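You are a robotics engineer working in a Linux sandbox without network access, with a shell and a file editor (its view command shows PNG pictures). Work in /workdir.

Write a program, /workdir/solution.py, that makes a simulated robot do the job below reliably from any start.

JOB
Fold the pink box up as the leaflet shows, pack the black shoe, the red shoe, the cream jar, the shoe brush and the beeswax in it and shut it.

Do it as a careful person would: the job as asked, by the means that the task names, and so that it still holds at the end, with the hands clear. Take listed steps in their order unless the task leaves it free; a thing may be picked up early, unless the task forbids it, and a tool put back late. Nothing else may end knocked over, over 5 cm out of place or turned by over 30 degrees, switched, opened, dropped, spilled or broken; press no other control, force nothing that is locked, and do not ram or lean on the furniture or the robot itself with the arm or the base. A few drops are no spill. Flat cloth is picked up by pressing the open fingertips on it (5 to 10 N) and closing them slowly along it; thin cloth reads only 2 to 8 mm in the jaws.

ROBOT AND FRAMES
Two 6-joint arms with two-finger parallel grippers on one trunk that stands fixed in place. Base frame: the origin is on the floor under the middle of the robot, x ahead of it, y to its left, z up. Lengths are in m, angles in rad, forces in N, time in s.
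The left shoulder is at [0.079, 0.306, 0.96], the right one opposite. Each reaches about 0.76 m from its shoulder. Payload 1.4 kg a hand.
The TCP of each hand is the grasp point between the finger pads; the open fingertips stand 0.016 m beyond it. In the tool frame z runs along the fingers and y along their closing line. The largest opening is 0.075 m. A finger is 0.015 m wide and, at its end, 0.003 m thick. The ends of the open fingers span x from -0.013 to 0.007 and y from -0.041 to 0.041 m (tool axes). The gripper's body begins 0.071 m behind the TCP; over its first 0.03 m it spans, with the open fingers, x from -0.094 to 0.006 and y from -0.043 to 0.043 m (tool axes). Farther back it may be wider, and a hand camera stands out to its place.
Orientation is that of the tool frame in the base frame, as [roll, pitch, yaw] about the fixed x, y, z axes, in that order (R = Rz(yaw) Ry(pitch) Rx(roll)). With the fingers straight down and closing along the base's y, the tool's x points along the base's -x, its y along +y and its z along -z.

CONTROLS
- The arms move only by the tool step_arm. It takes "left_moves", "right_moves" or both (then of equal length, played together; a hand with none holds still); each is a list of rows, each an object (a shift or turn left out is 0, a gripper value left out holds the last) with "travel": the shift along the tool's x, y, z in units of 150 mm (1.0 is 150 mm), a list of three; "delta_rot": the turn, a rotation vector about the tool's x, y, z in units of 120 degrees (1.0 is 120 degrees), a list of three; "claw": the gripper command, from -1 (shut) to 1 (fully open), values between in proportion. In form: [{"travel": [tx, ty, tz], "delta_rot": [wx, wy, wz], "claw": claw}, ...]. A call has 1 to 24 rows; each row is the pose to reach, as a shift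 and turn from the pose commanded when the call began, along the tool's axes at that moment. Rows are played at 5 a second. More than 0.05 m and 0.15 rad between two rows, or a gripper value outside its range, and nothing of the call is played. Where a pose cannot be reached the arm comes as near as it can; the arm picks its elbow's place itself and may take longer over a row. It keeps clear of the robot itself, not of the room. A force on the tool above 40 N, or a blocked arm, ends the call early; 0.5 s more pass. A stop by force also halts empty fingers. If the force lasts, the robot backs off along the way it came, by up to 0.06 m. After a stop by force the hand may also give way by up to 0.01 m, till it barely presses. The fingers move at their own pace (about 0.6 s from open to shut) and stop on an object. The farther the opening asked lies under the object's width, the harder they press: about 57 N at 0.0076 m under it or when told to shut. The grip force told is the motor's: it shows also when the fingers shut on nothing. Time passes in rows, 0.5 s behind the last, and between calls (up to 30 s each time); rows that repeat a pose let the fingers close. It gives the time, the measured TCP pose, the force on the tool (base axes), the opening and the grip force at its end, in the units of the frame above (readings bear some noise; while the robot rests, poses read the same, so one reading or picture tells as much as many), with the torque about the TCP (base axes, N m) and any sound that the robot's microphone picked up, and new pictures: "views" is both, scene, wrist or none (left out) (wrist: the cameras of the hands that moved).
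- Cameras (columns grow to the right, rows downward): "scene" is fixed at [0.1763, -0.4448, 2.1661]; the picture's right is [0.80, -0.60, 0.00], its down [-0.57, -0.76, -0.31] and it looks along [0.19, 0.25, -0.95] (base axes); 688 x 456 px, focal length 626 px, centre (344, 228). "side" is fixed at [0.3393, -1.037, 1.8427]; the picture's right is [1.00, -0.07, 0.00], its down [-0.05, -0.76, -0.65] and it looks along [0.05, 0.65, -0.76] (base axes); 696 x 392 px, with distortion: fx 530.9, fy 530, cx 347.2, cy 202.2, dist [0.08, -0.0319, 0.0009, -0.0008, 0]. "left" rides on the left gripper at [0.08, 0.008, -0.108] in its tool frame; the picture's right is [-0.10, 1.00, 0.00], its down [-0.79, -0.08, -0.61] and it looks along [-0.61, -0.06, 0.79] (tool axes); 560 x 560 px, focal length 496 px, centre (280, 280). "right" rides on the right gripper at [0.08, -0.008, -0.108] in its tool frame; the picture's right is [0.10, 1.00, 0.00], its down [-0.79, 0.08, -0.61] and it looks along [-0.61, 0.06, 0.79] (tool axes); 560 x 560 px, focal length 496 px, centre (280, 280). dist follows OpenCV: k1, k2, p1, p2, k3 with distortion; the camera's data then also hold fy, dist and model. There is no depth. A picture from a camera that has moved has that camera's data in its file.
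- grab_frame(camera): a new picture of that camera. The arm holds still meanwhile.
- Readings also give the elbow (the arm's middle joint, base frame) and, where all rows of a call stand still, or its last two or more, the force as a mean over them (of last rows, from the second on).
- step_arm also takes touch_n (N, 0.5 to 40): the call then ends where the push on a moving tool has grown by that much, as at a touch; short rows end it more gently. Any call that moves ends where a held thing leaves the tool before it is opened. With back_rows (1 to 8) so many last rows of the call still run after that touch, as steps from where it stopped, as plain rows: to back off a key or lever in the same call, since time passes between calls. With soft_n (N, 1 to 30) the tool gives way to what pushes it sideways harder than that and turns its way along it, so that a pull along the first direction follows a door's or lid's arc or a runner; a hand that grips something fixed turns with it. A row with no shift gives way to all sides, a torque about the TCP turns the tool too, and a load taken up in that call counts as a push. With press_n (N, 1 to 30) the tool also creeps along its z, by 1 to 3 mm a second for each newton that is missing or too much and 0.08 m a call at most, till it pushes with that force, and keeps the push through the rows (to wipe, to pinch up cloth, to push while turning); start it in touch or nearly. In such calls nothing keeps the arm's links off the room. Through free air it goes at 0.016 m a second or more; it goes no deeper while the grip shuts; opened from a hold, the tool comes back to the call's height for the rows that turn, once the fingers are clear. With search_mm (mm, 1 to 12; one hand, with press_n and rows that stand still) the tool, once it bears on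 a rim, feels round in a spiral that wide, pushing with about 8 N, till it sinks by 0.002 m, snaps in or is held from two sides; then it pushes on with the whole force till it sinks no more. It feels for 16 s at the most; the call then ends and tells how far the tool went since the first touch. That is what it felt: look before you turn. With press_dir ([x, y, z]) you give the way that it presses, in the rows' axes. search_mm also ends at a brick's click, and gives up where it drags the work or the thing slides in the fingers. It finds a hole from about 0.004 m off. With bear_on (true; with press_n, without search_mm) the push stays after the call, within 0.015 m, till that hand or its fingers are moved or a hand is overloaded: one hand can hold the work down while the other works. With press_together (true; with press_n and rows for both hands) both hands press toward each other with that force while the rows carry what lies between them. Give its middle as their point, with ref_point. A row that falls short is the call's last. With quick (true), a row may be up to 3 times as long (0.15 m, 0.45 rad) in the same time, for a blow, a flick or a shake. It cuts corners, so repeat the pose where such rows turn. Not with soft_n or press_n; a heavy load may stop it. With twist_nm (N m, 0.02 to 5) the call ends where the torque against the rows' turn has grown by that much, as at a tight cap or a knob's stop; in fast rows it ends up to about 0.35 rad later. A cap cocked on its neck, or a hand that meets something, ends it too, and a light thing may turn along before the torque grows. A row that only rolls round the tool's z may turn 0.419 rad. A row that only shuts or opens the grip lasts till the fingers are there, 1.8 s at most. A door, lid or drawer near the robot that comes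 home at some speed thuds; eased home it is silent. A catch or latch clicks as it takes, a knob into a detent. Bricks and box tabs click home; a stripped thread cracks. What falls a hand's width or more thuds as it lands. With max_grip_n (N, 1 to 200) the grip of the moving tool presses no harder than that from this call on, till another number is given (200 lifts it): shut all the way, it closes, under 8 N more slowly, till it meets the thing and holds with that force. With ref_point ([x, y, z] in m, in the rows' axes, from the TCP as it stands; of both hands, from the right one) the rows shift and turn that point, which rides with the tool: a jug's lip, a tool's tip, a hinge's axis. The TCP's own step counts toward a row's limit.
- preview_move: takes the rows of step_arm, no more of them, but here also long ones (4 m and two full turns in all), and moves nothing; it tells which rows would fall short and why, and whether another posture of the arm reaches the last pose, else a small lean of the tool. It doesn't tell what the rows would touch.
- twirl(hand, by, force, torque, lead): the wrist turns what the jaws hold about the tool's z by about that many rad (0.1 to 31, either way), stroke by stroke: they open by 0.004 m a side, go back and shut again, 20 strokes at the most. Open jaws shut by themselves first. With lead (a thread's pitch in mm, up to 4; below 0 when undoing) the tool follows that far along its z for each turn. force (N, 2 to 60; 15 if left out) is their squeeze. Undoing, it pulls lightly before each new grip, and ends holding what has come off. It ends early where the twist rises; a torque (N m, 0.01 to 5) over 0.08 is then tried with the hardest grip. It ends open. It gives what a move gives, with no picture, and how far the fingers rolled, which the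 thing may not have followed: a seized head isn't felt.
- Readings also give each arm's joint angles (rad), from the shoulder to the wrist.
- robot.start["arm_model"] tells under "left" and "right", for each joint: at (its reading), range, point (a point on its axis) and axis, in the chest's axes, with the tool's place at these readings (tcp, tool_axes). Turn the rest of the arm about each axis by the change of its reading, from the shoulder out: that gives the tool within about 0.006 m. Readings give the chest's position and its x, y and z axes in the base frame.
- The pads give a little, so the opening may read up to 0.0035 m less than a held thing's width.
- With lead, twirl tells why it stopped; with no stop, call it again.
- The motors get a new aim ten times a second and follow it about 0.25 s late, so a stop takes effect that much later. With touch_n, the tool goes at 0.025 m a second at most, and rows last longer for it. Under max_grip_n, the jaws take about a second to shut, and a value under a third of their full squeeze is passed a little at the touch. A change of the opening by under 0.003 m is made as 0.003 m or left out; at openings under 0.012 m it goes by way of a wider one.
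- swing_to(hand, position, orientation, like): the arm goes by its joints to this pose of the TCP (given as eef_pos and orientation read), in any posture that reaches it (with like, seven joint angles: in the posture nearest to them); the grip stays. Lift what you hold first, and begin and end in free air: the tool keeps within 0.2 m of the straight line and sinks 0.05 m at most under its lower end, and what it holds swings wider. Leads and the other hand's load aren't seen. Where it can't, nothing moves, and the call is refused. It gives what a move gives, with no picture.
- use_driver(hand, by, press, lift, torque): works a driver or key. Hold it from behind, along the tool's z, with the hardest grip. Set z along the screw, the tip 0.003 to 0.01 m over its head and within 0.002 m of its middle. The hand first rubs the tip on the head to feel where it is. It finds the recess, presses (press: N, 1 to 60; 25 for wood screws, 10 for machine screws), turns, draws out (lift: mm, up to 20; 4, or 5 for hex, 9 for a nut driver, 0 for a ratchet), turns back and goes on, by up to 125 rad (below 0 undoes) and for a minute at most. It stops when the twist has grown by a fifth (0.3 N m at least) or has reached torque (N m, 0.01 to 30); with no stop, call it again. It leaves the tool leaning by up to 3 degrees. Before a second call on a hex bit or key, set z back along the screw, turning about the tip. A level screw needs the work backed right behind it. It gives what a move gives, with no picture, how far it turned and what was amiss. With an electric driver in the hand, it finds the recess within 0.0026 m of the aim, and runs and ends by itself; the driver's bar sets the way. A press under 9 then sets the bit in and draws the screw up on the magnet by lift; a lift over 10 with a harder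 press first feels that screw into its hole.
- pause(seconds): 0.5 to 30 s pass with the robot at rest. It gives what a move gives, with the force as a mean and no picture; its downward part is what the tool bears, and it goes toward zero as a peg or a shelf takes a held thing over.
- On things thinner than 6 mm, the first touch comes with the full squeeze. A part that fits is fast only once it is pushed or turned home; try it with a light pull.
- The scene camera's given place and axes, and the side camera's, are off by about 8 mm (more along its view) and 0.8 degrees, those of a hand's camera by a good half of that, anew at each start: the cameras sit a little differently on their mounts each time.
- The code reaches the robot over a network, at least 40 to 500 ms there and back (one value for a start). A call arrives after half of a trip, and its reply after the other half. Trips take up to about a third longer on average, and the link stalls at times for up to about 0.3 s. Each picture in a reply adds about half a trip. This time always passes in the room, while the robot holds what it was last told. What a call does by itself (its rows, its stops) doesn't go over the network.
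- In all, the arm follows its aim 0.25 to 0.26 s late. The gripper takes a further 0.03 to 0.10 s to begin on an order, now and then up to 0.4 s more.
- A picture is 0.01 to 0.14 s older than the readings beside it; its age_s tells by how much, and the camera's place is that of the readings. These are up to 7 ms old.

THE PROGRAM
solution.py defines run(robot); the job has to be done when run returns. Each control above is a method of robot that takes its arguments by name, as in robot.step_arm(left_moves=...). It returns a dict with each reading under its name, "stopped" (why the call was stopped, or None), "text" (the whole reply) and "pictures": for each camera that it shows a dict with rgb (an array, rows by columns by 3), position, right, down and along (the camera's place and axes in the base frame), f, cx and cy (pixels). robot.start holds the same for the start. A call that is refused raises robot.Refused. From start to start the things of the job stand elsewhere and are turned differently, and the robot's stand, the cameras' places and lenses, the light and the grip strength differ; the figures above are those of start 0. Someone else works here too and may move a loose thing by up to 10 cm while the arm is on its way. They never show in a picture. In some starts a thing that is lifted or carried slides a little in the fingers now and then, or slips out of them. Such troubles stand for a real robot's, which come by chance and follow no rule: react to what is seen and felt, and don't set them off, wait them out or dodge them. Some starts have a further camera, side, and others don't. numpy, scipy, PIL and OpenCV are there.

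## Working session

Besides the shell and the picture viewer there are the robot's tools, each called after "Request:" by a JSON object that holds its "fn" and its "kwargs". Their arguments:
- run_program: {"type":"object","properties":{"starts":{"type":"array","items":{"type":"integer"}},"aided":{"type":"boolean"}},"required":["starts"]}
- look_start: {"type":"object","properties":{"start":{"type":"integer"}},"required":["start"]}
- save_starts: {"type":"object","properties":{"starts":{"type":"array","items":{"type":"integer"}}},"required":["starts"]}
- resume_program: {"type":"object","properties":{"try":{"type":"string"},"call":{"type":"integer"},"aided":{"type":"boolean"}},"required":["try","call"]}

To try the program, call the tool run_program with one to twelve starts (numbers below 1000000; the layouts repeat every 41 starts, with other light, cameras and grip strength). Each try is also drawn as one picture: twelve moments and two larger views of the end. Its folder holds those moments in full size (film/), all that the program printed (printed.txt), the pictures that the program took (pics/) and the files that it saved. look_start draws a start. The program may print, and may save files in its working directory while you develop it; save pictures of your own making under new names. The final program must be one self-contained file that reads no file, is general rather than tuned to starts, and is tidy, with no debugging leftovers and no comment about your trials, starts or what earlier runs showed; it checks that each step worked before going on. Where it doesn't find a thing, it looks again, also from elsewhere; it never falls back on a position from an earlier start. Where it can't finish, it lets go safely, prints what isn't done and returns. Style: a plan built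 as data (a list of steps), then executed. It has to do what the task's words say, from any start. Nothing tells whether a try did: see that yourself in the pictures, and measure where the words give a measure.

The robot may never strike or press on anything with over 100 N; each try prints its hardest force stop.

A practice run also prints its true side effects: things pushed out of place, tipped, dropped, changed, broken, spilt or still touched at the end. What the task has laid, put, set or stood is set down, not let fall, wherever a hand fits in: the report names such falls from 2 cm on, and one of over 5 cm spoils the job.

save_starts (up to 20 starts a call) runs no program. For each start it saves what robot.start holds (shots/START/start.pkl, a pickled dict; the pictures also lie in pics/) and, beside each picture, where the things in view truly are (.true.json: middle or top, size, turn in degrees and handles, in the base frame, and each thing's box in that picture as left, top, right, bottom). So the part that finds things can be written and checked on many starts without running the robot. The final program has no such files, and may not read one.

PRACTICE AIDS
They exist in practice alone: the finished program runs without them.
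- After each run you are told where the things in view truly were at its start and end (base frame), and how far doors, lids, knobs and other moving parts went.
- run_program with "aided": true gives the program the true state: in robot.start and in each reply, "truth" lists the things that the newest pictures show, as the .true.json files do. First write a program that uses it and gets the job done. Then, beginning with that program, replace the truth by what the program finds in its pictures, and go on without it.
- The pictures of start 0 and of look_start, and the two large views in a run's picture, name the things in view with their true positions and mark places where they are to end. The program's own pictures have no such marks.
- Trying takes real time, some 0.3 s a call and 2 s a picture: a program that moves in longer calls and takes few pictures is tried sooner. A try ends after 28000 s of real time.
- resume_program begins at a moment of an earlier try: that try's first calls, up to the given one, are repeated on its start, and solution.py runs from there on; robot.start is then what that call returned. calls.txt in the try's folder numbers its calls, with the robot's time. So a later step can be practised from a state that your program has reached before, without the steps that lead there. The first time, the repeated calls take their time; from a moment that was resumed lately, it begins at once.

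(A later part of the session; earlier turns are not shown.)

```bash
cd /workdir; cat dry.py; for r in 079 080 081 082 083 084 085; do echo "## $r"; cat runs/${r}_start18/printed.txt | cut -c1-170 | tail -22; done; ls runs/085_start18
```

```text
import pickle,sys,time
exec(''.join(open('src/'+f).read() for f in sorted(__import__('os').listdir('src')) if f.endswith('.py')))
np.set_printoptions(precision=1,suppress=True,linewidth=200)
class R: start=pickle.load(open('shots/18/start.pkl','rb'))
cell=Cell(R()); w=cell.world
def load(p):
    d=pickle.load(open(p,'rb')); w.__dict__.update(d['world']); cell.__dict__.update(d['extra']); return d
## 079
  ('down', 27) tip [-27.3  25.8] P [  0.6  -0.4 -10.5] g43 SL91.4 FL94.4 FW90.9 WT99.0 IW23.2
24.40208965190938 35.7272295490254
  ('arc', 45) tip [-26.2  26. ] P [-0.2 -0.1 -6.9] g29 SL91.4 FL93.6 FW90.7 WT98.7 IW26.5
10.3
  ('arc', 57) tip [-20.7  25.8] P [-0.8 -0.2 -7.2] g24 SL91.4 FL93.1 FW90.7 WT98.8 IW33.9
13.5
  !! stopped in row 2 (right hand): the held thing left the tool; the commanded pose is now the measured one
  ('arc', 69) tip [-15.9  25.9] P [-0.9 -0.1 -7.5] g19 SL91.4 FL91.7 FW90.6 WT97.8 IW46.6
8.2
  ('arc', 80) tip [-11.3  26.1] P [-1.2 -0.  -8.5] g15 SL91.4 FL90.9 FW90.6 WT98.6 IW54.9
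11.2
  pinch tip [-6.3 26. ] P [-1.  -0.  -8.4] g15 SL91.4 FL90.5 FW90.6 WT98.6 IW54.9
11.8
  ('push', 8) tip [-5.7 25.4] P [ -1.4  -0.1 -14. ] g15 SL91.4 FL90.2 FW90.6 WT98.6 IW54.9
11.6
  ('push', 14) tip [-5.5 25.2] P [ -1.5  -0.1 -20. ] g15 SL91.4 FL90.0 FW90.6 WT98.6 IW54.9
11.4
  ('push', 20) tip [-5.5 24.6] P [ -1.5  -0.1 -25.7] g15 SL91.4 FL90.0 FW90.6 WT98.6 IW54.9
11.4
  rel tip [-20.7  67.3] P [0.3 0.3 1.2] g35 SL85.4 FL88.8 FW52.8 WT57.8 IW30.5

CHECKPOINT roll call 304 t620
## 080
  !! stopped in row 2 (right hand): the held thing left the tool; the commanded pose is now the measured one
  ('gap', 20) tip [-7.1 10.6] P [-0.3 -0.  -0.4] g20 SL88.2 FL89.4 FW88.1 WT81.8 IW80.3
3.0
  ('gap', 14) tip [-11.9  11.1] P [-0.1 -0.1 -0.6] g16 SL88.2 FL90.0 FW89.9 WT74.4 IW93.6
13.4
CHECKPOINT near call 292 t599
  ('pinch', 6) tip [-5.2 10.5] P [-0.3 -0.1 -2.4] g16 SL88.0 FL89.4 FW88.6 WT76.7 IW91.8
7.7 16.2
  ('pinch', 12) tip [-5.1 10.5] P [-0.5  0.  -2.5] g16 SL88.0 FL89.4 FW88.6 WT76.6 IW91.9
10.4 15.9
  ('pinch', 20) tip [-5.1 10.5] P [-0.5  0.  -2.6] g15 SL87.9 FL90.1 FW89.4 WT73.9 IW95.5
16.9 15.100000000000001
  ('pinch', 6) tip [-5.  10.5] P [-0.6  0.  -2.6] g15 SL87.9 FL89.9 FW89.2 WT74.2 IW95.4
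7.3 15.4
  ('push', 8) tip [-4.7  9.6] P [ -1.1  -0.1 -10.6] g15 SL87.9 FL89.7 FW89.0 WT74.5 IW95.2
7.3
  ('push', 14) tip [-4.4  7.3] P [ -0.8  -0.3 -15.3] g16 SL87.9 FL89.6 FW88.9 WT74.6 IW95.2
8.7
  rel tip [-20.8  44.1] P [ 3.5  1.9 12.3] g37 SL87.8 FL88.7 FW81.5 WT54.3 IW76.6
  rel tip [-20.2  44.5] P [ 3.2  1.8 12.1] g37 SL88.5 FL88.7 FW80.9 WT53.4 IW78.5

CHECKPOINT roll call 306 t633
## 081
  ('pinch', 30) tip [-3.6 10.8] P [-0.1 -0.1 -2.4] g12 SL88.0 FL90.2 FW90.6 WT69.1 IW104.1
24.1 12.200000000000001
  ('pinch', 57) tip [-1.9 10.6] P [-0.5 -0.2 -2.4] g8 SL88.1 FL89.6 FW90.0 WT70.0 IW110.2
53.8 8.4
  ('pinch', 20) tip [-1.6 10.5] P [-0.4 -0.1 -2.5] g9 SL88.1 FL89.6 FW90.0 WT70.1 IW110.0
23.8 8.7
  ('pinch', 10) tip [-1.9 10.6] P [-0.5 -0.2 -2.4] g9 SL88.1 FL89.6 FW90.0 WT70.2 IW109.8
11.9 9.0
  ('pinch', 5) tip [-1.8 10.5] P [-0.5 -0.2 -2.4] g9 SL88.1 FL89.6 FW89.9 WT71.1 IW109.0
6.3 9.299999999999999
  ('pinch', 15) tip [-1.7 10.4] P [-0.4 -0.1 -2.5] g9 SL88.1 FL89.6 FW89.9 WT71.3 IW108.8
15.3 9.0
  ('push', 10) tip [-0.9  9.5] P [ -0.8  -0.3 -11.5] g9 SL88.1 FL89.6 FW89.9 WT72.4 IW107.9
14.8
  ('push', 18) tip [-0.8  8.3] P [ -0.7  -0.3 -18.9] g9 SL88.5 FL89.6 FW89.9 WT79.7 IW100.8
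15.5
  !! heard: click, click
  ('push', 24) tip [-0.1  6.3] P [ -0.7  -0.4 -23.9] g9 SL88.5 FL89.6 FW89.9 WT80.0 IW100.5
16.6
  end tip [-2.   7.8] P [-0.6 -0.1 -2. ] g9 SL88.5 FL89.6 FW89.9 WT80.0 IW100.5
## 082
  down tip [204.9  -1.5] P [ 0.1  0.  -2.6] g75 FW52.6 WT55.2 IW63.0 BW0.2 LID-0.2 FLAP0.3
  push tip [198.8  -1.4] P [-5.4 -0.1 -2.4] g75 FW52.6 WT55.2 IW63.0 BW0.2 LID-0.2 FLAP0.3
  anch tip [201.8  -1.6] P [-5.9  0.1 -1.7] g75 FW52.5 WT55.2 IW63.0 BW0.2 LID-0.2 FLAP0.3
  4 tip [201.   12.7] P [-6.   0.  -0.2] g75 FW52.5 WT55.2 IW63.0 BW2.2 LID2.3 FLAP0.3
  10 tip [198.3  33.4] P [-6.   0.3  0.1] g75 FW52.5 WT55.2 IW63.0 BW5.4 LID5.7 FLAP0.3
  16 tip [193.1  54. ] P [-6.1  0.4 -0.2] g75 FW52.5 WT55.2 IW63.0 BW8.5 LID9.4 FLAP0.6
  20 tip [188.5  68.7] P [-5.8  0.1 -1.6] g75 FW52.5 WT55.2 IW63.0 BW10.9 LID11.7 FLAP1.3
  24 tip [183.3  80.6] P [-4.8  0.1 -0.6] g75 FW52.5 WT55.2 IW63.0 BW13.0 LID13.4 FLAP1.8
  28 tip [162.4  92.8] P [-1.6 -0.2 -0.6] g75 FW52.5 WT55.2 IW63.0 BW0.5 LID-0.7 FLAP1.0
  back tip [205.1   9.3] P [ 0.2 -0.1 -0.8] g75 FW52.5 WT55.2 IW63.0 BW0.5 LID-0.7 FLAP1.0
  30 tip [165.1  85.2] P [-0.  -0.2 -0.7] g75 FW52.4 WT55.2 IW63.0 BW0.5 LID-0.7 FLAP1.0
  45 tip [134.4 132.3] P [-0.  -0.1  0.3] g75 FW52.4 WT55.2 IW63.0 BW0.5 LID-0.7
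  60 tip [ 94.5 165.8] P [-0.1 -0.1 -0.4] g75 FW52.4 WT55.2 IW63.0 BW0.5 LID-0.7
  75 tip [ 46.5 187.2] P [-0.2 -0.2 -0.8] g75 FW52.4 WT55.2 IW63.0 BW0.5 LID-0.7
  90 tip [ 14.9 197.2] P [-3.2  0.6 -1.9] g75 FW52.4 WT55.2 IW63.0 BW0.5 LID-0.7
  !! the right forearm leant on something, up to 9 N
  102 tip [  7.8 204.9] P [-7.9  1.  -6. ] g74 FW51.5 WT55.2 IW63.0 BW0.5 LID-0.7
  !! the right forearm leant on something, up to 9 N
  !! the right forearm leant on something, up to 9 N
  back tip [154.8 119.1] P [0.  0.1 0.5] g75 FW51.5 WT55.2 IW63.0 BW0.5 LID-0.7 FLAP1.0
scene 0.19 [349.4   5.1   0.1] SL88 SR87 FL89 FR91 BL89 BR89 FW90 WT82 IW98 BW52 LID2 | 345 1 z741 yaw0 t0 FLAP1.0
CHECKPOINT lid call 339 t700
## 083
scene 0.49 [348.5   5.6   0.3] SL88 SR87 FL89 FR91 BL89 BR89 FW90 WT82 IW98 | 345 1 z742 yaw0 t0 
CHECKPOINT front call 306 t629
== lid score 10 left {'sense': -1, 'along': 0, 'pitch': 0} (array([ 0., 93.]), [0.0, 0.5, -0.87])
  down tip [165.2  -1.5] P [ 0.   0.1 -2. ] g75 BW0.0 LID0.0 FLAP0.3
  push tip [158.   -1.3] P [-5.5 -0.1 -2.4] g75 BW0.0 LID0.0 FLAP0.3
  anch tip [160.5  -1.2] P [-5.7 -0.1 -2.4] g75 BW0.0 LID0.0 FLAP0.3
  8 tip [159.5  19.2] P [-5.9 -0.2  1.1] g75 BW-0.0 LID7.2 FLAP0.3
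  16 tip [155.   41.5] P [-6.  -0.2  0.8] g75 BW0.0 LID14.9 FLAP2.2
  20 tip [152.1  52.2] P [-5.9 -0.2  0.4] g75 BW0.0 LID18.8 FLAP2.2
  24 tip [148.2  62.1] P [-5.2 -0.1  0.8] g75 BW0.0 LID22.5 FLAP2.3
  28 tip [143.2  72.9] P [-4.6 -0.2  0.2] g75 BW0.0 LID26.7 FLAP2.3
  back tip [166.6  57.6] P [-0.3 -0.1  0.7] g75 BW-0.1 LID5.6 FLAP0.3
== lid score 22 left {'sense': -1, 'along': -80, 'pitch': 0} (array([-50., -20.]), [0.0, 0.0, -1.0])
  30 tip [170.5  83.4] P [-0.1 -0.2  0.8] g0 BW0.0 LID5.6 FLAP0.2
  45 tip [139.2 131.5] P [-0.1 -0.4  0.4] g0 BW0.0 LID5.6 FLAP0.2
  60 tip [ 97.5 164.7] P [ 0.4 -0.2  0.5] g0 BW0.0
  75 tip [ 51.3 186.7] P [0.1 0.1 0.2] g0 BW0.0 LID5.6
  90 tip [ -0.3 195.1] P [-0.  -0.  -0.1] g0 BW0.0 LID5.6
  105 tip [-51.6 188.2] P [-0.1 -0.2  0. ] g0 BW0.0 LID5.6
  back tip [148.8 132.8] P [-0.1  0.  -0.4] g0 BW0.0 FLAP0.2
scene 0.14 [351.    5.8   0.4] SL88 SR87 FL89 FR91 BL89 BR89 FW90 WT82 IW98 BW52 LID9 | 345 1 z741 yaw0 t0 FLAP0.2
CHECKPOINT lid call 354 t730
## 084
0 2 {} F 41.9 g8.4 z10.8 FW90.0 WT70.0 IW110.1
6 2 {} F 22.6 g8.7 z11.1 FW90.0 WT70.1 IW110.0
0 2 {} F 54.4 g8.4 z10.9 FW90.2 WT70.1 IW110.1
8 2 {} F 8.9 g9.3 z10.9 FW89.9 WT71.6 IW108.5
0 2 {} F 53.9 g8.4 z10.8 FW90.1 WT71.6 IW108.6
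10 2 {} F 19.0 g9.0 z7.9 FW89.9 WT70.5 IW109.6
0 2 {} F 54.5 g8.4 z7.7 FW90.2 WT70.9 IW109.4
20 2 {} F 0.1 g20.3 z5.6 FW89.6 WT70.0 IW107.9
7 2 {} F 16.0 g9.0 z5.6 FW89.9 WT70.7 IW109.4
20 2 {} F 0.0 g20.0 z5.0 FW89.6 WT69.9 IW108.2
0 2 {'max_grip_n': 15} F 16.3 g9.0 z5.6 FW90.1 WT71.2 IW108.9
0 2 {'max_grip_n': 57} F 15.7 g9.0 z5.6 FW90.0 WT71.3 IW108.9
0 2 {'max_grip_n': 15} F 16.5 g9.0 z5.6 FW90.0 WT71.4 IW108.8
0 2 {'max_grip_n': 15} F 16.4 g9.0 z5.6 FW90.0 WT71.4 IW108.8
0 2 {'max_grip_n': 200} F 16.3 g9.0 z5.6 FW90.0 WT71.4 IW108.8
8 2 {} F 36.4 g8.7 z5.8 FW89.9 WT71.1 IW109.1
8 12 {} F 36.3 g8.7 z5.0 FW89.9 WT71.1 IW109.2
8 23 {} F 35.7 g8.7 z4.0 FW89.9 WT71.2 IW109.0
8 23 {} F 35.7 g8.7 z3.9 FW89.9 WT71.3 IW109.0
## 085
  down tip [165.2  -1.5] P [ 0.1  0.2 -2. ] g75 BW0.0 LID0.0 FLAP0.3
  push tip [157.8  -1.3] P [-5.5 -0.1 -2.3] g75 BW0.0 LID0.0 FLAP0.3
  anch tip [160.3  -1.1] P [-6.  -0.  -2.3] g75 BW0.0 LID0.1 FLAP0.3
  8 tip [159.3  19.1] P [-6.2 -0.2  1.2] g75 BW-0.0 LID7.2 FLAP0.3
  16 tip [155.2  41.1] P [-6.1 -0.3  0.9] g75 BW0.0 LID14.9 FLAP2.1
  24 tip [147.9  62.6] P [-5.1 -0.1  0.4] g75 BW0.0 LID22.7 FLAP2.2
  28 tip [128.7  72.6] P [-1.4 -0.4  0.1] g75 BW-0.1 LID3.6 FLAP1.1
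  32 tip [119.7  81.7] P [-0.2 -0.1  0.7] g75 BW-0.1 LID3.6 FLAP1.1
  36 tip [114.4  91.3] P [-0.  -0.2  0.5] g75 BW-0.1 LID3.6 FLAP1.1
  back tip [166.6  58.3] P [-0.1 -0.2 -0.1] g75 BW-0.1 LID3.5 FLAP0.7
== lid score 22 left {'sense': -1, 'along': -80, 'pitch': 0} (array([-50., -20.]), [0.0, 0.0, -1.0])
  met tip [200.4   7.9] P [-2.2  0.  -0.5] g0 BW-0.0 LID3.4 FLAP0.6
  30 tip [162.3  84.5] P [-0.3  0.1  0.8] g0 BW0.0 LID3.4 FLAP0.6
Traceback (most recent call last):
  File "solution.py", line 1380, in run
    arm.move(s.beside(20), s.beside(8), s.beside(8, (-3, 0), 0), step=8); show('met', s); arm.move(*[s.along_arc(a, 0, 9, 5) for a in range(7, 31, 3)], step=8); show(30, 
                                                                                                                                                                          
AssertionError
calls.txt
ck_front.pkl
film
film.png
pics
printed.txt
solution.py
view_311.pkl
view_313.pkl
view_339.pkl
```

```bash
cd /workdir; cat runs/094_start18/printed.txt | cut -c1-170; cat runs/089_start18/printed.txt | cut -c1-170; cat runs/091_start18/printed.txt | cut -c1-170
```

```text
== tuck score 22 left {'rest': np.float64(100.0)} None
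== horn score 22 right {'sense': 1, 'along': -30, 'pitch': 0, 'cost': 0.0} None
  52 miss [-1.7  3.4 -2.4] P [-0.3 -0.3 -1.8] g50 BW91 LID38 WL83 FLAP67
      380 19 z741 yaw0 t0
  44 miss [-2.   3.6 -2.2] P [-0.3 -0.5 -1.6] g50 BW91 LID46 WL83 FLAP67
      380 19 z741 yaw0 t0
  36 miss [-2.1  4.4 -1.1] P [ 0.1 -0.1 -2.1] g50 BW91 LID54 WL85 FLAP67
      380 19 z741 yaw0 t0
  (31, -12) miss [-3.9  4.4 -3.6] P [ 0.2 -1.  -3. ] g50 BW91 LID56 WL85 FLAP67
      380 19 z741 yaw0 t0
  (28, 15) miss [-2.3  7.2 -3.7] P [-0.3 -1.3 -3.5] g50 BW91 LID60 WL86 FLAP67
      380 19 z741 yaw0 t0
  (26, 45) miss [-2.1  7.7 -5.9] P [-0.5 -1.4 -3.5] g50 BW91 LID65 WL86 FLAP67
      380 19 z741 yaw0 t0
  horn tip [57.  36.5] P [ 0.  -0.1  0.1] g60 BW91 LID65 WL86 FLAP67
CHECKPOINT low call 597 t1225
  A miss [-3.   6.7 -5.9] P [-0.5 -1.2 -3.7] g50 BW91 LID65 WL86 FLAP67
     B tip [39.3 36.2] P [ 0.3 -0.2  0.6] g60 BW91 LID65 WL86 FLAP67
       380 19 z741 yaw0 t0
  A miss [-3.4  5.9 -7.3] P [-0.6 -2.6 -4.7] g50 BW91 LID65 WL86 FLAP75
     B tip [-2.3 47.9] P [-2.4 -0.2  0.7] g59 BW91 LID65 WL86 FLAP75
       380 19 z741 yaw0 t0
  A miss [-3.5  5.4 -7.3] P [-0.9 -4.2 -6.5] g50 BW91 LID64 WL86 FLAP97
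     B tip [-13.3  45.1] P [-3.6 -0.2  2.9] g59 BW91 LID64 WL86 FLAP97
       380 19 z741 yaw0 t0
  A miss [-3.5  6.5 -5.4] P [ -0.7  -6.1 -10.2] g50 BW91 LID63 WL86 FLAP109
     B tip [-20.3  46.1] P [-3.7 -0.2  3.2] g59 BW91 LID63 WL86 FLAP109
       380 18 z741 yaw0 t0
  A miss [-3.4  8.6 -2. ] P [ -0.4  -8.3 -16.2] g50 BW91 LID63 WL86 FLAP110
     B tip [-20.3  45.9] P [-3.6 -0.2  3.3] g59 BW91 LID63 WL86 FLAP110
       380 18 z741 yaw0 t0
  A miss [-2.6  9.7  1. ] P [ -0.2 -10.  -19.5] g50 BW91 LID64 WL86 FLAP110
     B tip [-18.3  44.5] P [-3.5 -0.2  3.6] g59 BW91 LID64 WL86 FLAP110
       380 18 z741 yaw0 t0
  A miss [-2.9  8.3 -0.3] P [ -0.3  -9.  -18.2] g50 BW91 LID72 WL86 FLAP116
     B tip [-16.7  42.9] P [-3.1 -0.1  4.1] g59 BW91 LID72 WL86 FLAP116
       381 17 z741 yaw0 t0
  A miss [-2.6  8.2 -0.1] P [ -0.3  -9.  -18.3] g50 BW91 LID76 WL86 FLAP114
     B tip [-13.9  41.9] P [-3.5 -0.1  4.3] g59 BW91 LID76 WL86 FLAP114
       381 17 z741 yaw0 t0
  A miss [-1.4  6.8 -7.8] P [-1.3 -1.7 -9.2] g50 BW90 LID92 WL87 FLAP88
     B tip [13.7 51. ] P [ 0.4 -0.1  0.5] g60 BW90 LID92 WL87 FLAP88
       381 16 z741 yaw0 t0
CHECKPOINT in call 609 t1245
  (4, 20, (0, -13)) miss [-3.   4.9 -7.1] P [-1.4  0.3 -9.6] g50 BW89 LID94 WL87 FLAP86
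  (0, 0, (0, -15)) miss [-3.3  4.4 -4.3] P [ -1.3  -0.4 -13.3] g50 BW89 LID94 WL87 FLAP86
  (0, 0, (0, -22)) miss [-3.6  4.7 -4.8] P [ -1.8  -0.3 -20.2] g50 BW89 LID94 WL87 FLAP86
  eased miss [-0.2  0.1  0.1] P [-0.  -0.4 -0.4] g50 BW89 LID94 WL87 FLAP86
  up miss [-1.   0.  -2.1] P [-0.  -0.5  0.6] g50 BW89 LID94 WL87 FLAP86
 381 16 z741 yaw0 t0
CHECKPOINT tucked call 620 t1266
 381 16 z741 yaw0 t0
[346.2   3.4  -0. ] {'black shoe': array([473., 293., 755.]), 'red shoe': array([308., 339., 755.])}
== back wall score 8 left {'sense': -1, 'along': 0, 'pitch': 0, 'cost': 0.0} (array([0., 0.]), [0.0, 0.0, -1.0])
  tilt miss [-0.5 -1.7 -0.9] P [-0.   0.5  0.2] g9 BW-0 LID-0 WL0 FLAP0
345 -3 z750 yaw0 t7
  under tip [193.7   6.8] P [ 0.6 -0.2  0.9] g0 LID-0 WL0 WR0 FLAP0
  34 tip [166.3  93.7] P [-1.  -0.4  0.9] g0 LID11 WL0 WR0 FLAP1
  level tip [166.2  93.7] P [-1.  -0.4  0.9] g0 BW20 LID13 WL0 FLAP2
  60 tip [100.8 154.9] P [-0.8 -0.2  0.9] g0 BW46 LID13 WL0 FLAP2
  80 tip [ 36.6 179.3] P [-1.  -0.2  0.2] g0 BW67 LID13 WL0 FLAP2
  96 tip [-20.2 180.2] P [-0.5 -0.2  0.4] g0 BW86 LID11 WL0 FLAP2
  back tip [147.4 164.2] P [ 0.6 -0.2  1.3] g0 BW42 LID1 WL0 FLAP2
scene 0.88 [350.6  -1.6   0.1] SL88 SR88 FL84 FR85 BL89 BR89 FW90 WT82 IW98 BW38 LID5 | 347 -4 z741 yaw0 t0 WL0 FLAP2
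CHECKPOINT lid call 341 t708
== carry 24 of 24 score 0 right {'gap': 34.6, 'cost': 0.0} None
  clamped miss [-0.7 -0.2 -0.9] P [ 0.  -0.1  0.7] g9 BW41
scene 0.75 [411.4   2.1  90.2] SL89 SR88 FL83 FR86 BL89 BR90 FW90 WT82 IW98 BW37 LID5 | 412 1 z741 yaw90 t0 
CHECKPOINT turned call 355 t734
== left wing score 13 right {'pitch': np.float64(-40.0), 'sense': -1, 'ahead': 50, 'cost': 3.3333333333333335} (array([0., 0.]), [-0.26, 0.0, -0.97])
  clamped miss [-2.7  0.6  1.2] P [ 0.7  0.8 -1.5] g2 LID2 WL49 FLAP1
  over miss [ 0.6  0.9 -0.4] P [ 0.2 -0.1  0.2] g2 BW31 LID-0 WL142 FLAP1
  rel miss [-0.  -1.6 -0.6] P [0.1 0.  0.2] g20 BW34 LID0 WL84 FLAP1
scene 0.70 [414.2   0.9  90.5] SL89 SR88 FL83 FR86 BL89 BR90 FW90 WT82 IW98 BW30 LID4 WL88 | 411 0 z741 yaw91 t0 
== right wing score 15 left {'pitch': np.float64(40.0), 'sense': 1, 'ahead': 50, 'cost': 3.3333333333333335} (array([0., 0.]), [0.0, 0.0, -1.0])
  clamped miss [-4.6 -1.1  1.4] P [ 0.8 -0.7 -2.1] g2 LID-0 WR50 FLAP1
  over miss [ 0.2  1.6 -0.3] P [ 0.2 -0.7  0.6] g2 LID-1 WR143 FLAP1
  rel miss [-0.6  1.7 -1. ] P [0.1 0.1 0.7] g20 LID-0 WR84 FLAP1
scene 0.67 [416.6  -1.3  89.9] SL89 SR88 FL83 FR85 BL89 BR91 FW90 WT82 IW98 BW30 LID5 WL90 WR85 | 414 0 z741 yaw90 t0 
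CHECKPOINT wings call 396 t829
== carry 4 of 4 score 0 left {'gap': 28.0, 'cost': 0.0} None
  clamped miss [-0.5 -1.1 -0.4] P [0.  0.2 0.3] g2 BW32 WR84
Traceback (most recent call last):
  File "solution.py", line 1451, in run
    do(cell, 'lid flap', flap_ways, turn_flap)
    ~~^^^^^^^^^^^^^^^^^^^^^^^^^^^^^^^^^^^^^^^^
  File "solution.py", line 1432, in do
    score, way, hold = arrange(cell, w.box(), *ways(w.angles(), name), cell.fixtures); note(name, score, way, hold)
                                                                                       ~~~~^^^^^^^^^^^^^^^^^^^^^^^^
  File "solution.py", line 1418, in note
    print('==', name, 'score %.0f' % score, way.arm.hand, {k: v for k, v in way.__dict__.items() if isinstance(v, (int, float))}, hold and (apply(inverse(DEV.cell.world.b
                                            ^^^^^^^
AttributeError: 'NoneType' object has no attribute 'arm'
== carry 4 of 4 score 0 left {'gap': 28.0, 'cost': 0.0} None
  clamped miss [-1.3 -0.8 -1.4] P [0.  0.1 0.6] g2 SR88 FR90 BR85 FW89 WT78 IW101 BW31 LID-1 WR84
scene 0.87 [445.6  21.6  74.9] SL91 SR88 FL82 FR85 BL86 BR89 FW90 WT82 IW98 BW30 WL90 WR89 FLAP70 | 442 21 z741 yaw75 t0 WR84
== black shoe score 11 left {'skew': 0, 'pitch': 0, 'across': 180, 'width': 45, 'cost': 0.0} None
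  gripped miss [-1.2 -0.1 -2.9] P [-0.1  0.3  1.2] g40 SR88 FR90 BR85 BW31 WR84
   weight [-4.4  3.5  0.4] [1.0, -0.1, 0.2] [0.2 0.1 0.1]
  down miss [-0.1 -1.3  0.9] P [-0.2  0.3 -0.1] g40 SL88 SR88 FR90 BL88 BR85 FW89 WT78 IW101 BW31
== red shoe score 8 left {'skew': 0, 'pitch': 0, 'across': 0, 'width': 45, 'cost': 0.0} None
  gripped miss [-0.4 -0.3 -1.2] P [-0.   0.1  1.2] g38 SR88 BR85 BW31 LID-1 WR84 FLAP67
   weight [ 4.3 -1.9 -1. ] [-0.2, -0.6, 0.7] [-0.   0.3  0.3]
  down miss [-1.6 -0.3 -0.5] P [0.2 0.2 0.1] g38 SR88 FR90 BR85 FW89 WT78 IW101 BW31 LID-1 WR84
== cream jar score 12 right {'skew': 0, 'pitch': 15, 'across': 240, 'width': 44, 'cost': 1.5} None
  gripped miss [  0.4 -10.    4.8] P [-0.9  2.2 -4.9] g43 SL88 BL88 WL83 WR84
   weight [ 0.3  0.8 -0.2] [-1.3, 1.7, 9.2] [ 0.1  0.1 -0.1]
  down miss [0.3 1.  8.1] P [ 0.8 -0.5 -2.6] g43 SL88 FR90 BL88 FW89 WT78 IW101 BW31 LID-1 WL83
== shoe brush score 12 right {'skew': 0, 'pitch': 0, 'across': 0, 'width': 26, 'cost': 0.0} None
  gripped miss [-0.4  0.8 -2.6] P [-0.1 -0.1  0.9] g26 SL88 BL88 FW89 WT78 IW101
   weight [0.5 0.  1. ] [-0.1, -0.5, 0.9] [-0.  -0.1 -0.1]
  down miss [ 0.4  1.7 -0.5] P [-0.  -0.   0.1] g26 SL88 BL88 BR85 FW89 WT78 IW101 BW31 LID-1 WL83
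== beeswax score 8 right {'skew': 0, 'pitch': -15, 'across': 90, 'width': 50, 'cost': 2.5} None
  gripped miss [-1.3 -1.4 -1.6] P [-0.3  0.1  1.1] g50 SL88 BL88 FW89 WT78 IW101 WL83
   weight [ 0.7 -0.2  0.7] [-0.1, 0.5, -0.4] [-0.1 -0.2  0.4]
  down miss [-0.5  0.4  0.8] P [ 0.1  0.1 -0.3] g50 SL88 SR88 FR90 BL88 BR85 FW89 WT78 IW101 BW31
scene 0.90 [447.1  21.2  75.3] SL91 SR88 FL82 FR85 BL86 BR88 FW90 WT82 IW98 BW30 WL90 WR89 FLAP71 | 444 21 z741 yaw75 t0 WR84
== carry 4 of 4 score 0 left {'gap': 28.0, 'cost': 0.0} None
  clamped miss [-0.8  0.8 -1.1] P [-0.1 -0.2  0.4] g2 SR88 FR90 BR85 FW89 WT78 IW101 BW32 WR84
scene 0.91 [444.5  78.2  75.1] SL91 SR88 FL82 FR85 BL85 BR88 FW90 WT82 IW98 BW30 WL90 WR89 FLAP72 | 441 77 z741 yaw75 t0 WR84
CHECKPOINT packed call 549 t1143
```

```bash
cd /workdir; grep -n "def go\|def run" runs/085_start18/solution.py; sed -n '1345,1372p' runs/085_start18/solution.py | cut -c1-260; head -24 runs/085_start18/printed.txt | cut -c1-170; grep -n "def lift_side" -A22 runs/065_start18/solution.py | cut -c1-200; cat runs/065_start18/printed.txt | cut -c1-150 | head -50
```

```text
1352:def run(robot):
1357:    def go(g, f=0, z=10, n=4, **o):
    WIDTH, SPRING, GAP, LEAN = 201.5, 24, 0.0, 15.0
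    def at(self, x, z, *a): return Finger.at(self, x + 2, z, *a)
    def outline(self): return [self.beside(60), self.along_arc(0, 0, 0, 7)] + [self.along_arc(a, 5, 9, 5) for a in (30, 60, 80, 105)]
def lid_options(cell, kind, name, spots, force):
    frame = crease_frame(cell.world, name)
    strokes = [kind(arm, frame, sense, pitch, al) for arm in cell.arms.values() for sense in (1, -1) for pitch in (-30, -15, 0, 15) for al in ((0,) if kind is Lid1 else (-80, 0, 80))]
    return ([(s, s.outline(), abs(s.pitch) / 8) for s in strokes], holds(cell, spots, (70, 90, 110), force), raised(cell.world, "lid", "lid flap", "left wing", "right wing"))
def run(robot):
    global hinges
    cell = begin(robot); DEV.strict = True; w = cell.world
    hinges = lambda: ' '.join('%s%.1f' % (v, DEV.truth[k]['now']) for k, v in SHORT.items() if k in DEV.seen and v in ('FW', 'WT', 'IW'))
    arm = cell.arms['right']; roll = Roll(arm, cell.saved[0], 1, 0)
    def go(g, f=0, z=10, n=4, **o):
        arm.move(*[roll.tip(-4.5 - max(g - 9, 0) / 2, z, (0, -f), g, 0)] * n, step=4, **o); print(g, f, o, 'F', arm.reading('grasp_force'), 'g%.1f' % arm.gap(), 'z%.1f' % roll.place()[1], hinges())
    go(0)
    for n in (16, 19, 13, 16, 21):
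        go(20, z=13); go(0, z=13, n=8, max_grip_n=n); go(0, 22, 5)
        if 'click' in cell.readings['text']: break
    go(0, 0, 6, n=1); go(28, 0, 8, max_grip_n=200)
    arm.move(roll.tip(-15, 70, gap=28, lean=0)); show('rel', roll)
    assert now('wall top') > 76
    left = cell.arms['left']; g = left.goal; left.move(Pose(g.tool), step=8); left.move(Pose(shift(z=65) @ g.tool))
    park(cell)
    for n, a in (('front wall', 90), ('wall top', 82), ('inner wall', 98)): w.set_angle(n, a, 0.05)
    scene(cell); checkpoint(cell, 'front')
    hinges = lambda: ' '.join('%s%.1f' % (v, DEV.truth[k]['now']) for k, v in SHORT.items() if k in DEV.seen and v in ('BW', 'LID', 'FLAP'))
    score, s, hold = arrange(*lid_options(cell, Lid1, 'lid', [(x, 93) for x in (-25, 0, 25)], (0, 2, -18))); note('lid', score, s, hold); arm = s.arm
    take_places(cell, s, s.beside(60), hold)
0 0 {} F 46.1 g8.4 z11.2 FW90.0 WT68.6 IW111.4
20 0 {} F 2.0 g18.8 z14.1 FW88.1 WT74.0 IW88.5
0 0 {'max_grip_n': 16} F 13.1 g14.5 z13.5 FW89.0 WT75.0 IW94.2
0 22 {} F 13.2 g14.8 z10.2 FW88.9 WT74.7 IW95.1
20 0 {} F 2.1 g18.8 z12.3 FW88.2 WT74.2 IW89.6
0 0 {'max_grip_n': 19} F 14.7 g13.0 z11.7 FW89.4 WT71.3 IW101.2
0 22 {} F 35.1 g8.7 z9.6 FW90.0 WT70.7 IW109.5
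20 0 {} F 0.0 g19.7 z13.0 FW89.7 WT69.9 IW108.1
0 0 {'max_grip_n': 13} F 16.4 g9.0 z13.7 FW89.9 WT70.4 IW109.7
  !! heard: click, click
0 22 {} F 17.3 g9.0 z10.5 FW90.2 WT80.1 IW100.4
0 0 {} F 16.9 g9.0 z12.6 FW90.2 WT80.1 IW100.4
28 0 {'max_grip_n': 200} F 0.1 g28.1 z10.0 FW89.4 WT79.4 IW99.4
  rel tip [-14.5  68.9] P [-0.1  0.1  0.3] g28 FW89.4 WT79.4 IW99.4
scene 0.85 [346.2   3.4  -0. ] SL88 SR88 FL83 FR85 BL89 BR89 FW90 WT82 IW98 | 344 1 z741 yaw0 t0 
CHECKPOINT front call 311 t652
== lid score 11 left {'sense': -1, 'along': 0, 'pitch': 0} (array([-0., 93.]), [0.0, 0.5, -0.87])
  down tip [165.2  -1.5] P [ 0.1  0.2 -2. ] g75 BW0.0 LID0.0 FLAP0.3
  push tip [157.8  -1.3] P [-5.5 -0.1 -2.3] g75 BW0.0 LID0.0 FLAP0.3
  anch tip [160.3  -1.1] P [-6.  -0.  -2.3] g75 BW0.0 LID0.1 FLAP0.3
  8 tip [159.3  19.1] P [-6.2 -0.2  1.2] g75 BW-0.0 LID7.2 FLAP0.3
  16 tip [155.2  41.1] P [-6.1 -0.3  0.9] g75 BW0.0 LID14.9 FLAP2.1
  24 tip [147.9  62.6] P [-5.1 -0.1  0.4] g75 BW0.0 LID22.7 FLAP2.2
  28 tip [128.7  72.6] P [-1.4 -0.4  0.1] g75 BW-0.1 LID3.6 FLAP1.1
932:def lift_side_options(cell, name):
933-    frame, outward = crease_frame(cell.world, name), np.sign(CREASE[name][0, 3])
934-    strokes = [SideStroke(arm, frame, sense, pitch) for arm in cell.arms.values() for sense in (1, -1)
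935-               for pitch in (-30, -20, -10, 0, 10, 20)]
936-    return ([(stroke, stroke.outline(), abs(stroke.pitch) / 8) for stroke in strokes],
937-            holds(cell, [(-outward * x, 0) for x in (20, 45, 70)], (-35, -15, 0, 15, 35), (2 * outward, 0, -23)),
938-            raised(cell.world, name, name.replace("side", "front ear"), name.replace("side", "back ear")))
939-
940-
941-def touch_table(finger, above, down):
942-    """Set the fingertip on the table, and take the height read there for the table's."""
943-    finger.arm.move(above)
944-    finger.arm.settle()
945-    finger.arm.move(Pose(down.tool, down.gap, at=down.at), down, step=5)
946-    if -1.5 < finger.miss()[2] < 5:
947-        finger.frame = shift(z=finger.miss()[2]) @ finger.frame
948-
949-
950-def meet_edge(stroke, force):
951-    """Push the pad against the flap's edge, and take the place where it stops for the edge's."""
952-    touch_table(stroke, stroke.beside(10), stroke.beside(0, (0, -2)))
953-    show("down", stroke)
954-    stroke.arm.move(stroke.beside(0, (-3, -3), 0), stroke.beside(0, (-force, -2), 0), step=6)
--
961:def lift_side(cell, name):
962-    score, stroke, hold = arrange(*lift_side_options(cell, name))
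963-    note(name, score, stroke, hold)
964-    arm = stroke.arm
965-    take_places(cell, stroke, stroke.beside(60), hold)
966-    frame = stroke.frame
967-    meet_edge(stroke, stroke.FIRM)
968-    for angle in range(10, 39, 4):
969-        arm.move(stroke.along_arc(angle, 0, 0, stroke.FIRM), step=3)
970-        show(angle, stroke)
971-        if stroke.place()[1] > stroke.WIDTH * sin(23) - CARD / 2 or stroke.push()[0] > -6:
972-            break
973-    if stroke.push()[0] > -6:
974-        arm.move(stroke.at(-20, 25, stroke.LEAN, stroke.GAP))
975-    stroke.frame = frame
976-    arm.move(stroke.beside(12), step=12)
977-    meet_edge(stroke, 8)
978-    arm.move(*[stroke.along_arc(angle, 5, 3, 8) for angle in range(10, 71, 5)], step=3)
979-    show("up", stroke)
980-    stroke.frame = frame
981-    arm.move(stroke.beside(35), stroke.beside(60), step=10)
982-    show("rel", stroke)
983-    leave_places(cell, stroke, hold)
== right side score 16 left {'sense': -1, 'along': 0.0, 'pitch': -10, 'radius': 15} None
  astride tip [15.8 13.3] P [-0.1  0.1 -0.2] g40 SR43 FR1
  clamped tip [-2.6 20.1] P [ 1.   0.3 -1.6] g2 SR73 FR1
  over tip [-20.6  12.6] P [ 3.7 -0.7 -4.4] g2 SR142 FR-13 BR-13
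  rel tip [19.5 72.2] P [-0.2 -0.1  0.5] g24 SR82 FR-1 BR-1
scene 0.89 [394.6   9.2  59.5] SL86 SR86 | 394 8 z742 yaw60 t0 
CHECKPOINT bend_r call 160 t298
== left front ear score 22 right {} (array([50.,  0.]), [-0.0, -0.0, -1.0])
  over miss [-13.3 -13.9  -5.7] P [-0.6  1.3  0.9] g0 SL93 SR82 FL4 FR-1 BR-1 IW1
  rel miss [ 1.4 -0.5 -1.4] P [ 0.2 -0.   0.3] g0 SL83 SR82 FL2 FR-1 BR-1 IW1
scene 0.84 [391.8  26.5  54. ] SL86 SR86 FL80 | 389 28 z741 yaw54 t0 
CHECKPOINT leftfrontear call 177 t339
== right front ear score 20 left {} (array([-50.,   0.]), [0.0, 0.0, -1.0])
  over miss [33.  11.   8.7] P [-4.  -0.1  0.8] g0 SL83 SR99 FL2 FR14 BL-4 IW1
  rel miss [-0.1  0.9  0.8] P [ 0.2 -0.  -0.4] g0 SL83 SR82 FL2 FR-1 BL-4
scene 0.82 [390.4  29.7  54.1] SL86 SR86 FL80 FR80 | 389 28 z741 yaw54 t0 
CHECKPOINT rightfrontear call 199 t385
== left back ear score 22 right {} (array([50., -0.]), [-0.0, -0.0, -1.0])
  over miss [-15.3 -14.3  -2.4] P [ 1.5 -0.4 -0.5] g0 SL102 SR82 FR-1 BL2 BR-1
  rel miss [ 1.3 -1.1 -1.9] P [-0.3 -0.1  1.2] g0 SL83 SR82 FR-1 BR-1
scene 0.79 [392.6  29.9  54.5] SL86 SR86 FL80 FR80 BL80 | 391 28 z741 yaw55 t0 
CHECKPOINT leftbackear call 219 t430
== right back ear score 22 left {} (array([-50.,   0.]), [0.0, 0.0, -1.0])
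  over miss [-1.2 22.1  3.7] P [ 1.  -3.6 -1.6] g0 SL83 SR98 FL1 BR14 FW1
  rel miss [ 0.7 -0.   0.8] P [-0.2 -0.2 -0.3] g0 SL83 SR82 FL2 BR2 FW1
scene 0.69 [396.2  24.9  52.4] SL86 SR86 FL80 FR80 BL79 BR80 | 395 20 z742 yaw52 t0 
CHECKPOINT rightbackear call 239 t474
```

View /workdir/start0/pics/000_side.png

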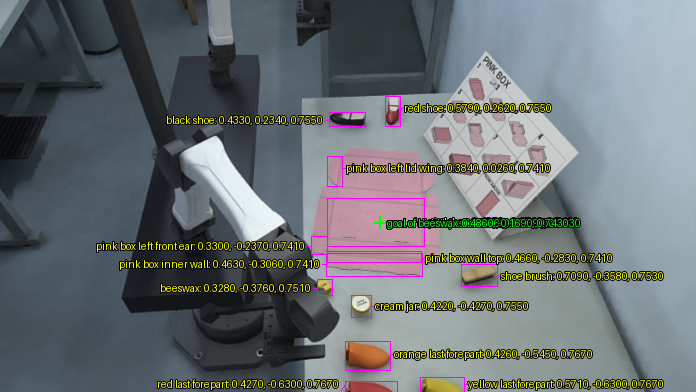

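```bash
cd /workdir; python3 - <<'E'
import pickle,json,numpy as np
L=pickle.load(open('v/layouts.pkl','rb'))
np.set_printoptions(precision=0,suppress=True,linewidth=200)
print(type(L), L[0] if not isinstance(L,dict) else L[0])
for n in range(41):
    T={t['name']:t for t in json.load(open(f'shots/{n}/pics/000_scene.true.json'))['things']}
    b=T['pink box inside']; l=L[n]
    f=lambda k:'%4.0f,%4.0f'%tuple(np.array(T[k]['centre'][:2])*1000) if k in T else '   -     '
    lf=np.array(l[2]); lf=lf if lf.ndim==1 else np.r_[lf[:2,3],np.degrees(np.arctan2(lf[1,0],lf[0,0]))]
    print('%2d near%4.0f left%4.0f leaf'%(n,l[0],l[1]),lf,'box %4.0f,%4.0f,%4.0f'%(b['top'][0]*1000,b['top'][1]*1000,b['yaw']),'|',*[f(k)+' |' for k in ('black shoe','red shoe','cream jar','shoe brush','beeswax')])
E
```

```text
<class 'dict'> (np.float64(291.0), np.float64(355.0), array([718., -52.,  15.]), np.float64(0.9847717013253714))
 0 near 291 left 355 leaf [718. -52.  15.] box  486,-169, -10 |  433, 234 |  579, 262 |  422,-427 |  709,-358 |  328,-376 |
 1 near 157 left 305 leaf [ 600. -166.  -10.] box  344,-221,   8 |  405, 192 |  219, 231 |  224,-447 |  494,-509 |  475,-415 |
 2 near 237 left 353 leaf [ 638. -148.   -3.] box  414,-173,   7 |  505, 173 |  376, 261 |  502,-533 |  508,-435 |  283,-383 |
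 3 near 289 left 455 leaf [738. -18.   2.] box  441, -42,   5 |  668, 235 |  498, 294 |  452,-285 |  581,-284 |  681,-281 |
 4 near 155 left 313 leaf [ 580. -248.    2.] box  319,-145,-171 |  446, 130 |  406, 236 |  510,-239 |  269,-491 |  525,-425 |
 5 near 195 left 359 leaf [ 618. -110.    1.] box  401,-193,  -4 |  306, 242 |  562, 193 |  313,-436 |  404,-375 |  498,-437 |
 6 near 285 left 303 leaf [690. -58.   6.] box  482,-177,   7 |  408, 159 |  589, 224 |  662,-381 |  430,-528 |  407,-408 |
 7 near 239 left 303 leaf [ 718. -142.   -0.] box  485,-168,  12 |  360, 208 |  583, 215 |  438,-402 |  620,-454 |  522,-384 |
 8 near 245 left 413 leaf [648.  94.  -4.] box  448,-111,  -9 |  326, 240 |  476, 307 |  582,-389 |  335,-324 |  319,-420 |
 9 near 179 left 353 leaf [ 582. -226.   10.] box  335,-151, -16 |  217, 212 |  358, 228 |  243,-359 |  330,-414 |  479,-360 |
10 near 187 left 355 leaf [626.  28.   0.] box  417,-115,   5 |  445, 213 |  311, 245 |  306,-409 |  638,-334 |  438,-346 |
11 near 291 left 355 leaf [ 754. -144.   -5.] box  522, -93, -23 |  385, 218 |  485, 268 |  558,-346 |  573,-453 |  363,-323 |
12 near 175 left 357 leaf [586. -44.  11.] box  392,-115,   4 |  406, 237 |  235, 298 |  286,-345 |  546,-447 |  340,-432 |
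13 near 195 left 405 leaf [644.   6.   1.] box  387, -31,  83 |  304, 188 |  495, 293 |  281,-302 |  376,-294 |  474,-319 |
14 near 193 left 407 leaf [588. -26.  -2.] box  391,-104,   4 |  527, 266 |  283, 290 |  225,-388 |  590,-312 |  389,-375 |
15 near 193 left 357 leaf [620.  22.   5.] box  397,-104,-149 |  380, 142 |  357, 259 |  305,-380 |  514,-509 |  519,-403 |
16 near 191 left 407 leaf [648.  -6.  -4.] box  421, -83,  17 |  292, 264 |  424, 359 |  427,-477 |  569,-272 |  257,-336 |
17 near 191 left 255 leaf [ 622. -180.   14.] box  389,-255,  11 |  501, 128 |  388, 197 |  528,-483 |  467,-580 |  397,-483 |
18 near 185 left 461 leaf [580. 114.   2.] box  369, -77,  -2 |  467, 286 |  308, 339 |  199,-373 |  521,-323 |  433,-295 |
19 near 245 left 363 leaf [650. -76.  17.] box  426,-143, -11 |  421, 212 |  525, 265 |  514,-403 |  393,-477 |  371,-400 |
20 near 239 left 313 leaf [658. -64.  -7.] box  448,-173,  -6 |  485, 171 |  338, 174 |  617,-480 |  486,-409 |  382,-442 |
21 near 171 left 307 leaf [584. -90.  13.] box  353,-161,  -4 |  452, 184 |  195, 190 |  241,-394 |  505,-409 |  355,-457 |
22 near 195 left 253 leaf [ 622. -142.   16.] box  398,-137,-166 |  522, 179 |  352, 156 |  477,-497 |  257,-568 |  358,-461 |
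23 near 287 left 357 leaf [ 726. -144.   10.] box  451, -97,-165 |  658, 181 |  477, 314 |  464,-445 |  365,-484 |  628,-458 |
24 near 243 left 363 leaf [700.  10.   4.] box  445, -76,-174 |  446, 188 |  456, 286 |  523,-472 |  352,-417 |  525,-395 |
25 near 287 left 305 leaf [ 750. -174.   -7.] box  500,-136,  19 |  669, 199 |  520, 204 |  429,-519 |  520,-346 |  353,-407 |
26 near 241 left 305 leaf [ 680. -134.    6.] box  431,-200,   0 |  498, 207 |  339, 230 |  329,-497 |  484,-500 |  298,-427 |
27 near 241 left 407 leaf [660.   4.  -2.] box  433,-147,   2 |  547, 253 |  388, 252 |  398,-382 |  559,-380 |  304,-345 |
28 near 243 left 463 leaf [678. -22. -16.] box  451,   3,  12 |  401, 316 |  465, 412 |  393,-266 |  566,-367 |  286,-168 |
29 near 289 left 355 leaf [740. -10.  10.] box  477,-184,  10 |  409, 190 |  621, 138 |  457,-466 |  550,-410 |  346,-446 |
30 near 187 left 405 leaf [658. -32.  -4.] box  381, -53,  33 |  363, 273 |  368, 351 |  283,-388 |  542,-287 |  464,-438 |
31 near 159 left 357 leaf [ 572. -166.   -6.] box  344,-132,  12 |  322, 210 |  336, 310 |  211,-376 |  322,-363 |  247,-445 |
32 near 187 left 363 leaf [ 638. -140.    5.] box  352, -16, 163 |  440, 244 |  286, 240 |  412,-448 |  566,-409 |  339,-354 |
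33 near 239 left 413 leaf [678.  54. -12.] box  447, -42,  13 |  555, 322 |  456, 328 |  322,-305 |  536,-432 |  476,-337 |
34 near 195 left 359 leaf [630. -44.  16.] box  398,   9, 166 |  276, 264 |  434, 251 |  295,-428 |  391,-445 |  298,-350 |
35 near 187 left 363 leaf [624. -24.  -0.] box  412,-128,  33 |  498, 175 |  315, 199 |  405,-414 |  258,-414 |  536,-440 |
36 near 187 left 363 leaf [642.  50.  -2.] box  362, -85, -24 |  288, 218 |  284, 311 |  344,-341 |  398,-403 |  474,-318 |
37 near 181 left 267 leaf [ 528. -160.   -4.] box  335,-160,   8 |  361, 240 |  190, 173 |  437,-371 |  439,-516 |  238,-409 |
38 near 289 left 309 leaf [ 766. -206.    0.] box  474,-202,   1 |  521, 165 |  581, 286 |  384,-468 |  690,-385 |  567,-405 |
39 near 185 left 353 leaf [624. -52.  15.] box  408,-136,  31 |  340, 236 |  389, 316 |  302,-414 |  509,-443 |  270,-337 |
40 near 295 left 505 leaf [708. 188.  -6.] box  512,  15,-161 |  368, 324 |  557, 384 |  445,-299 |  347,-241 |  586,-348 |
```

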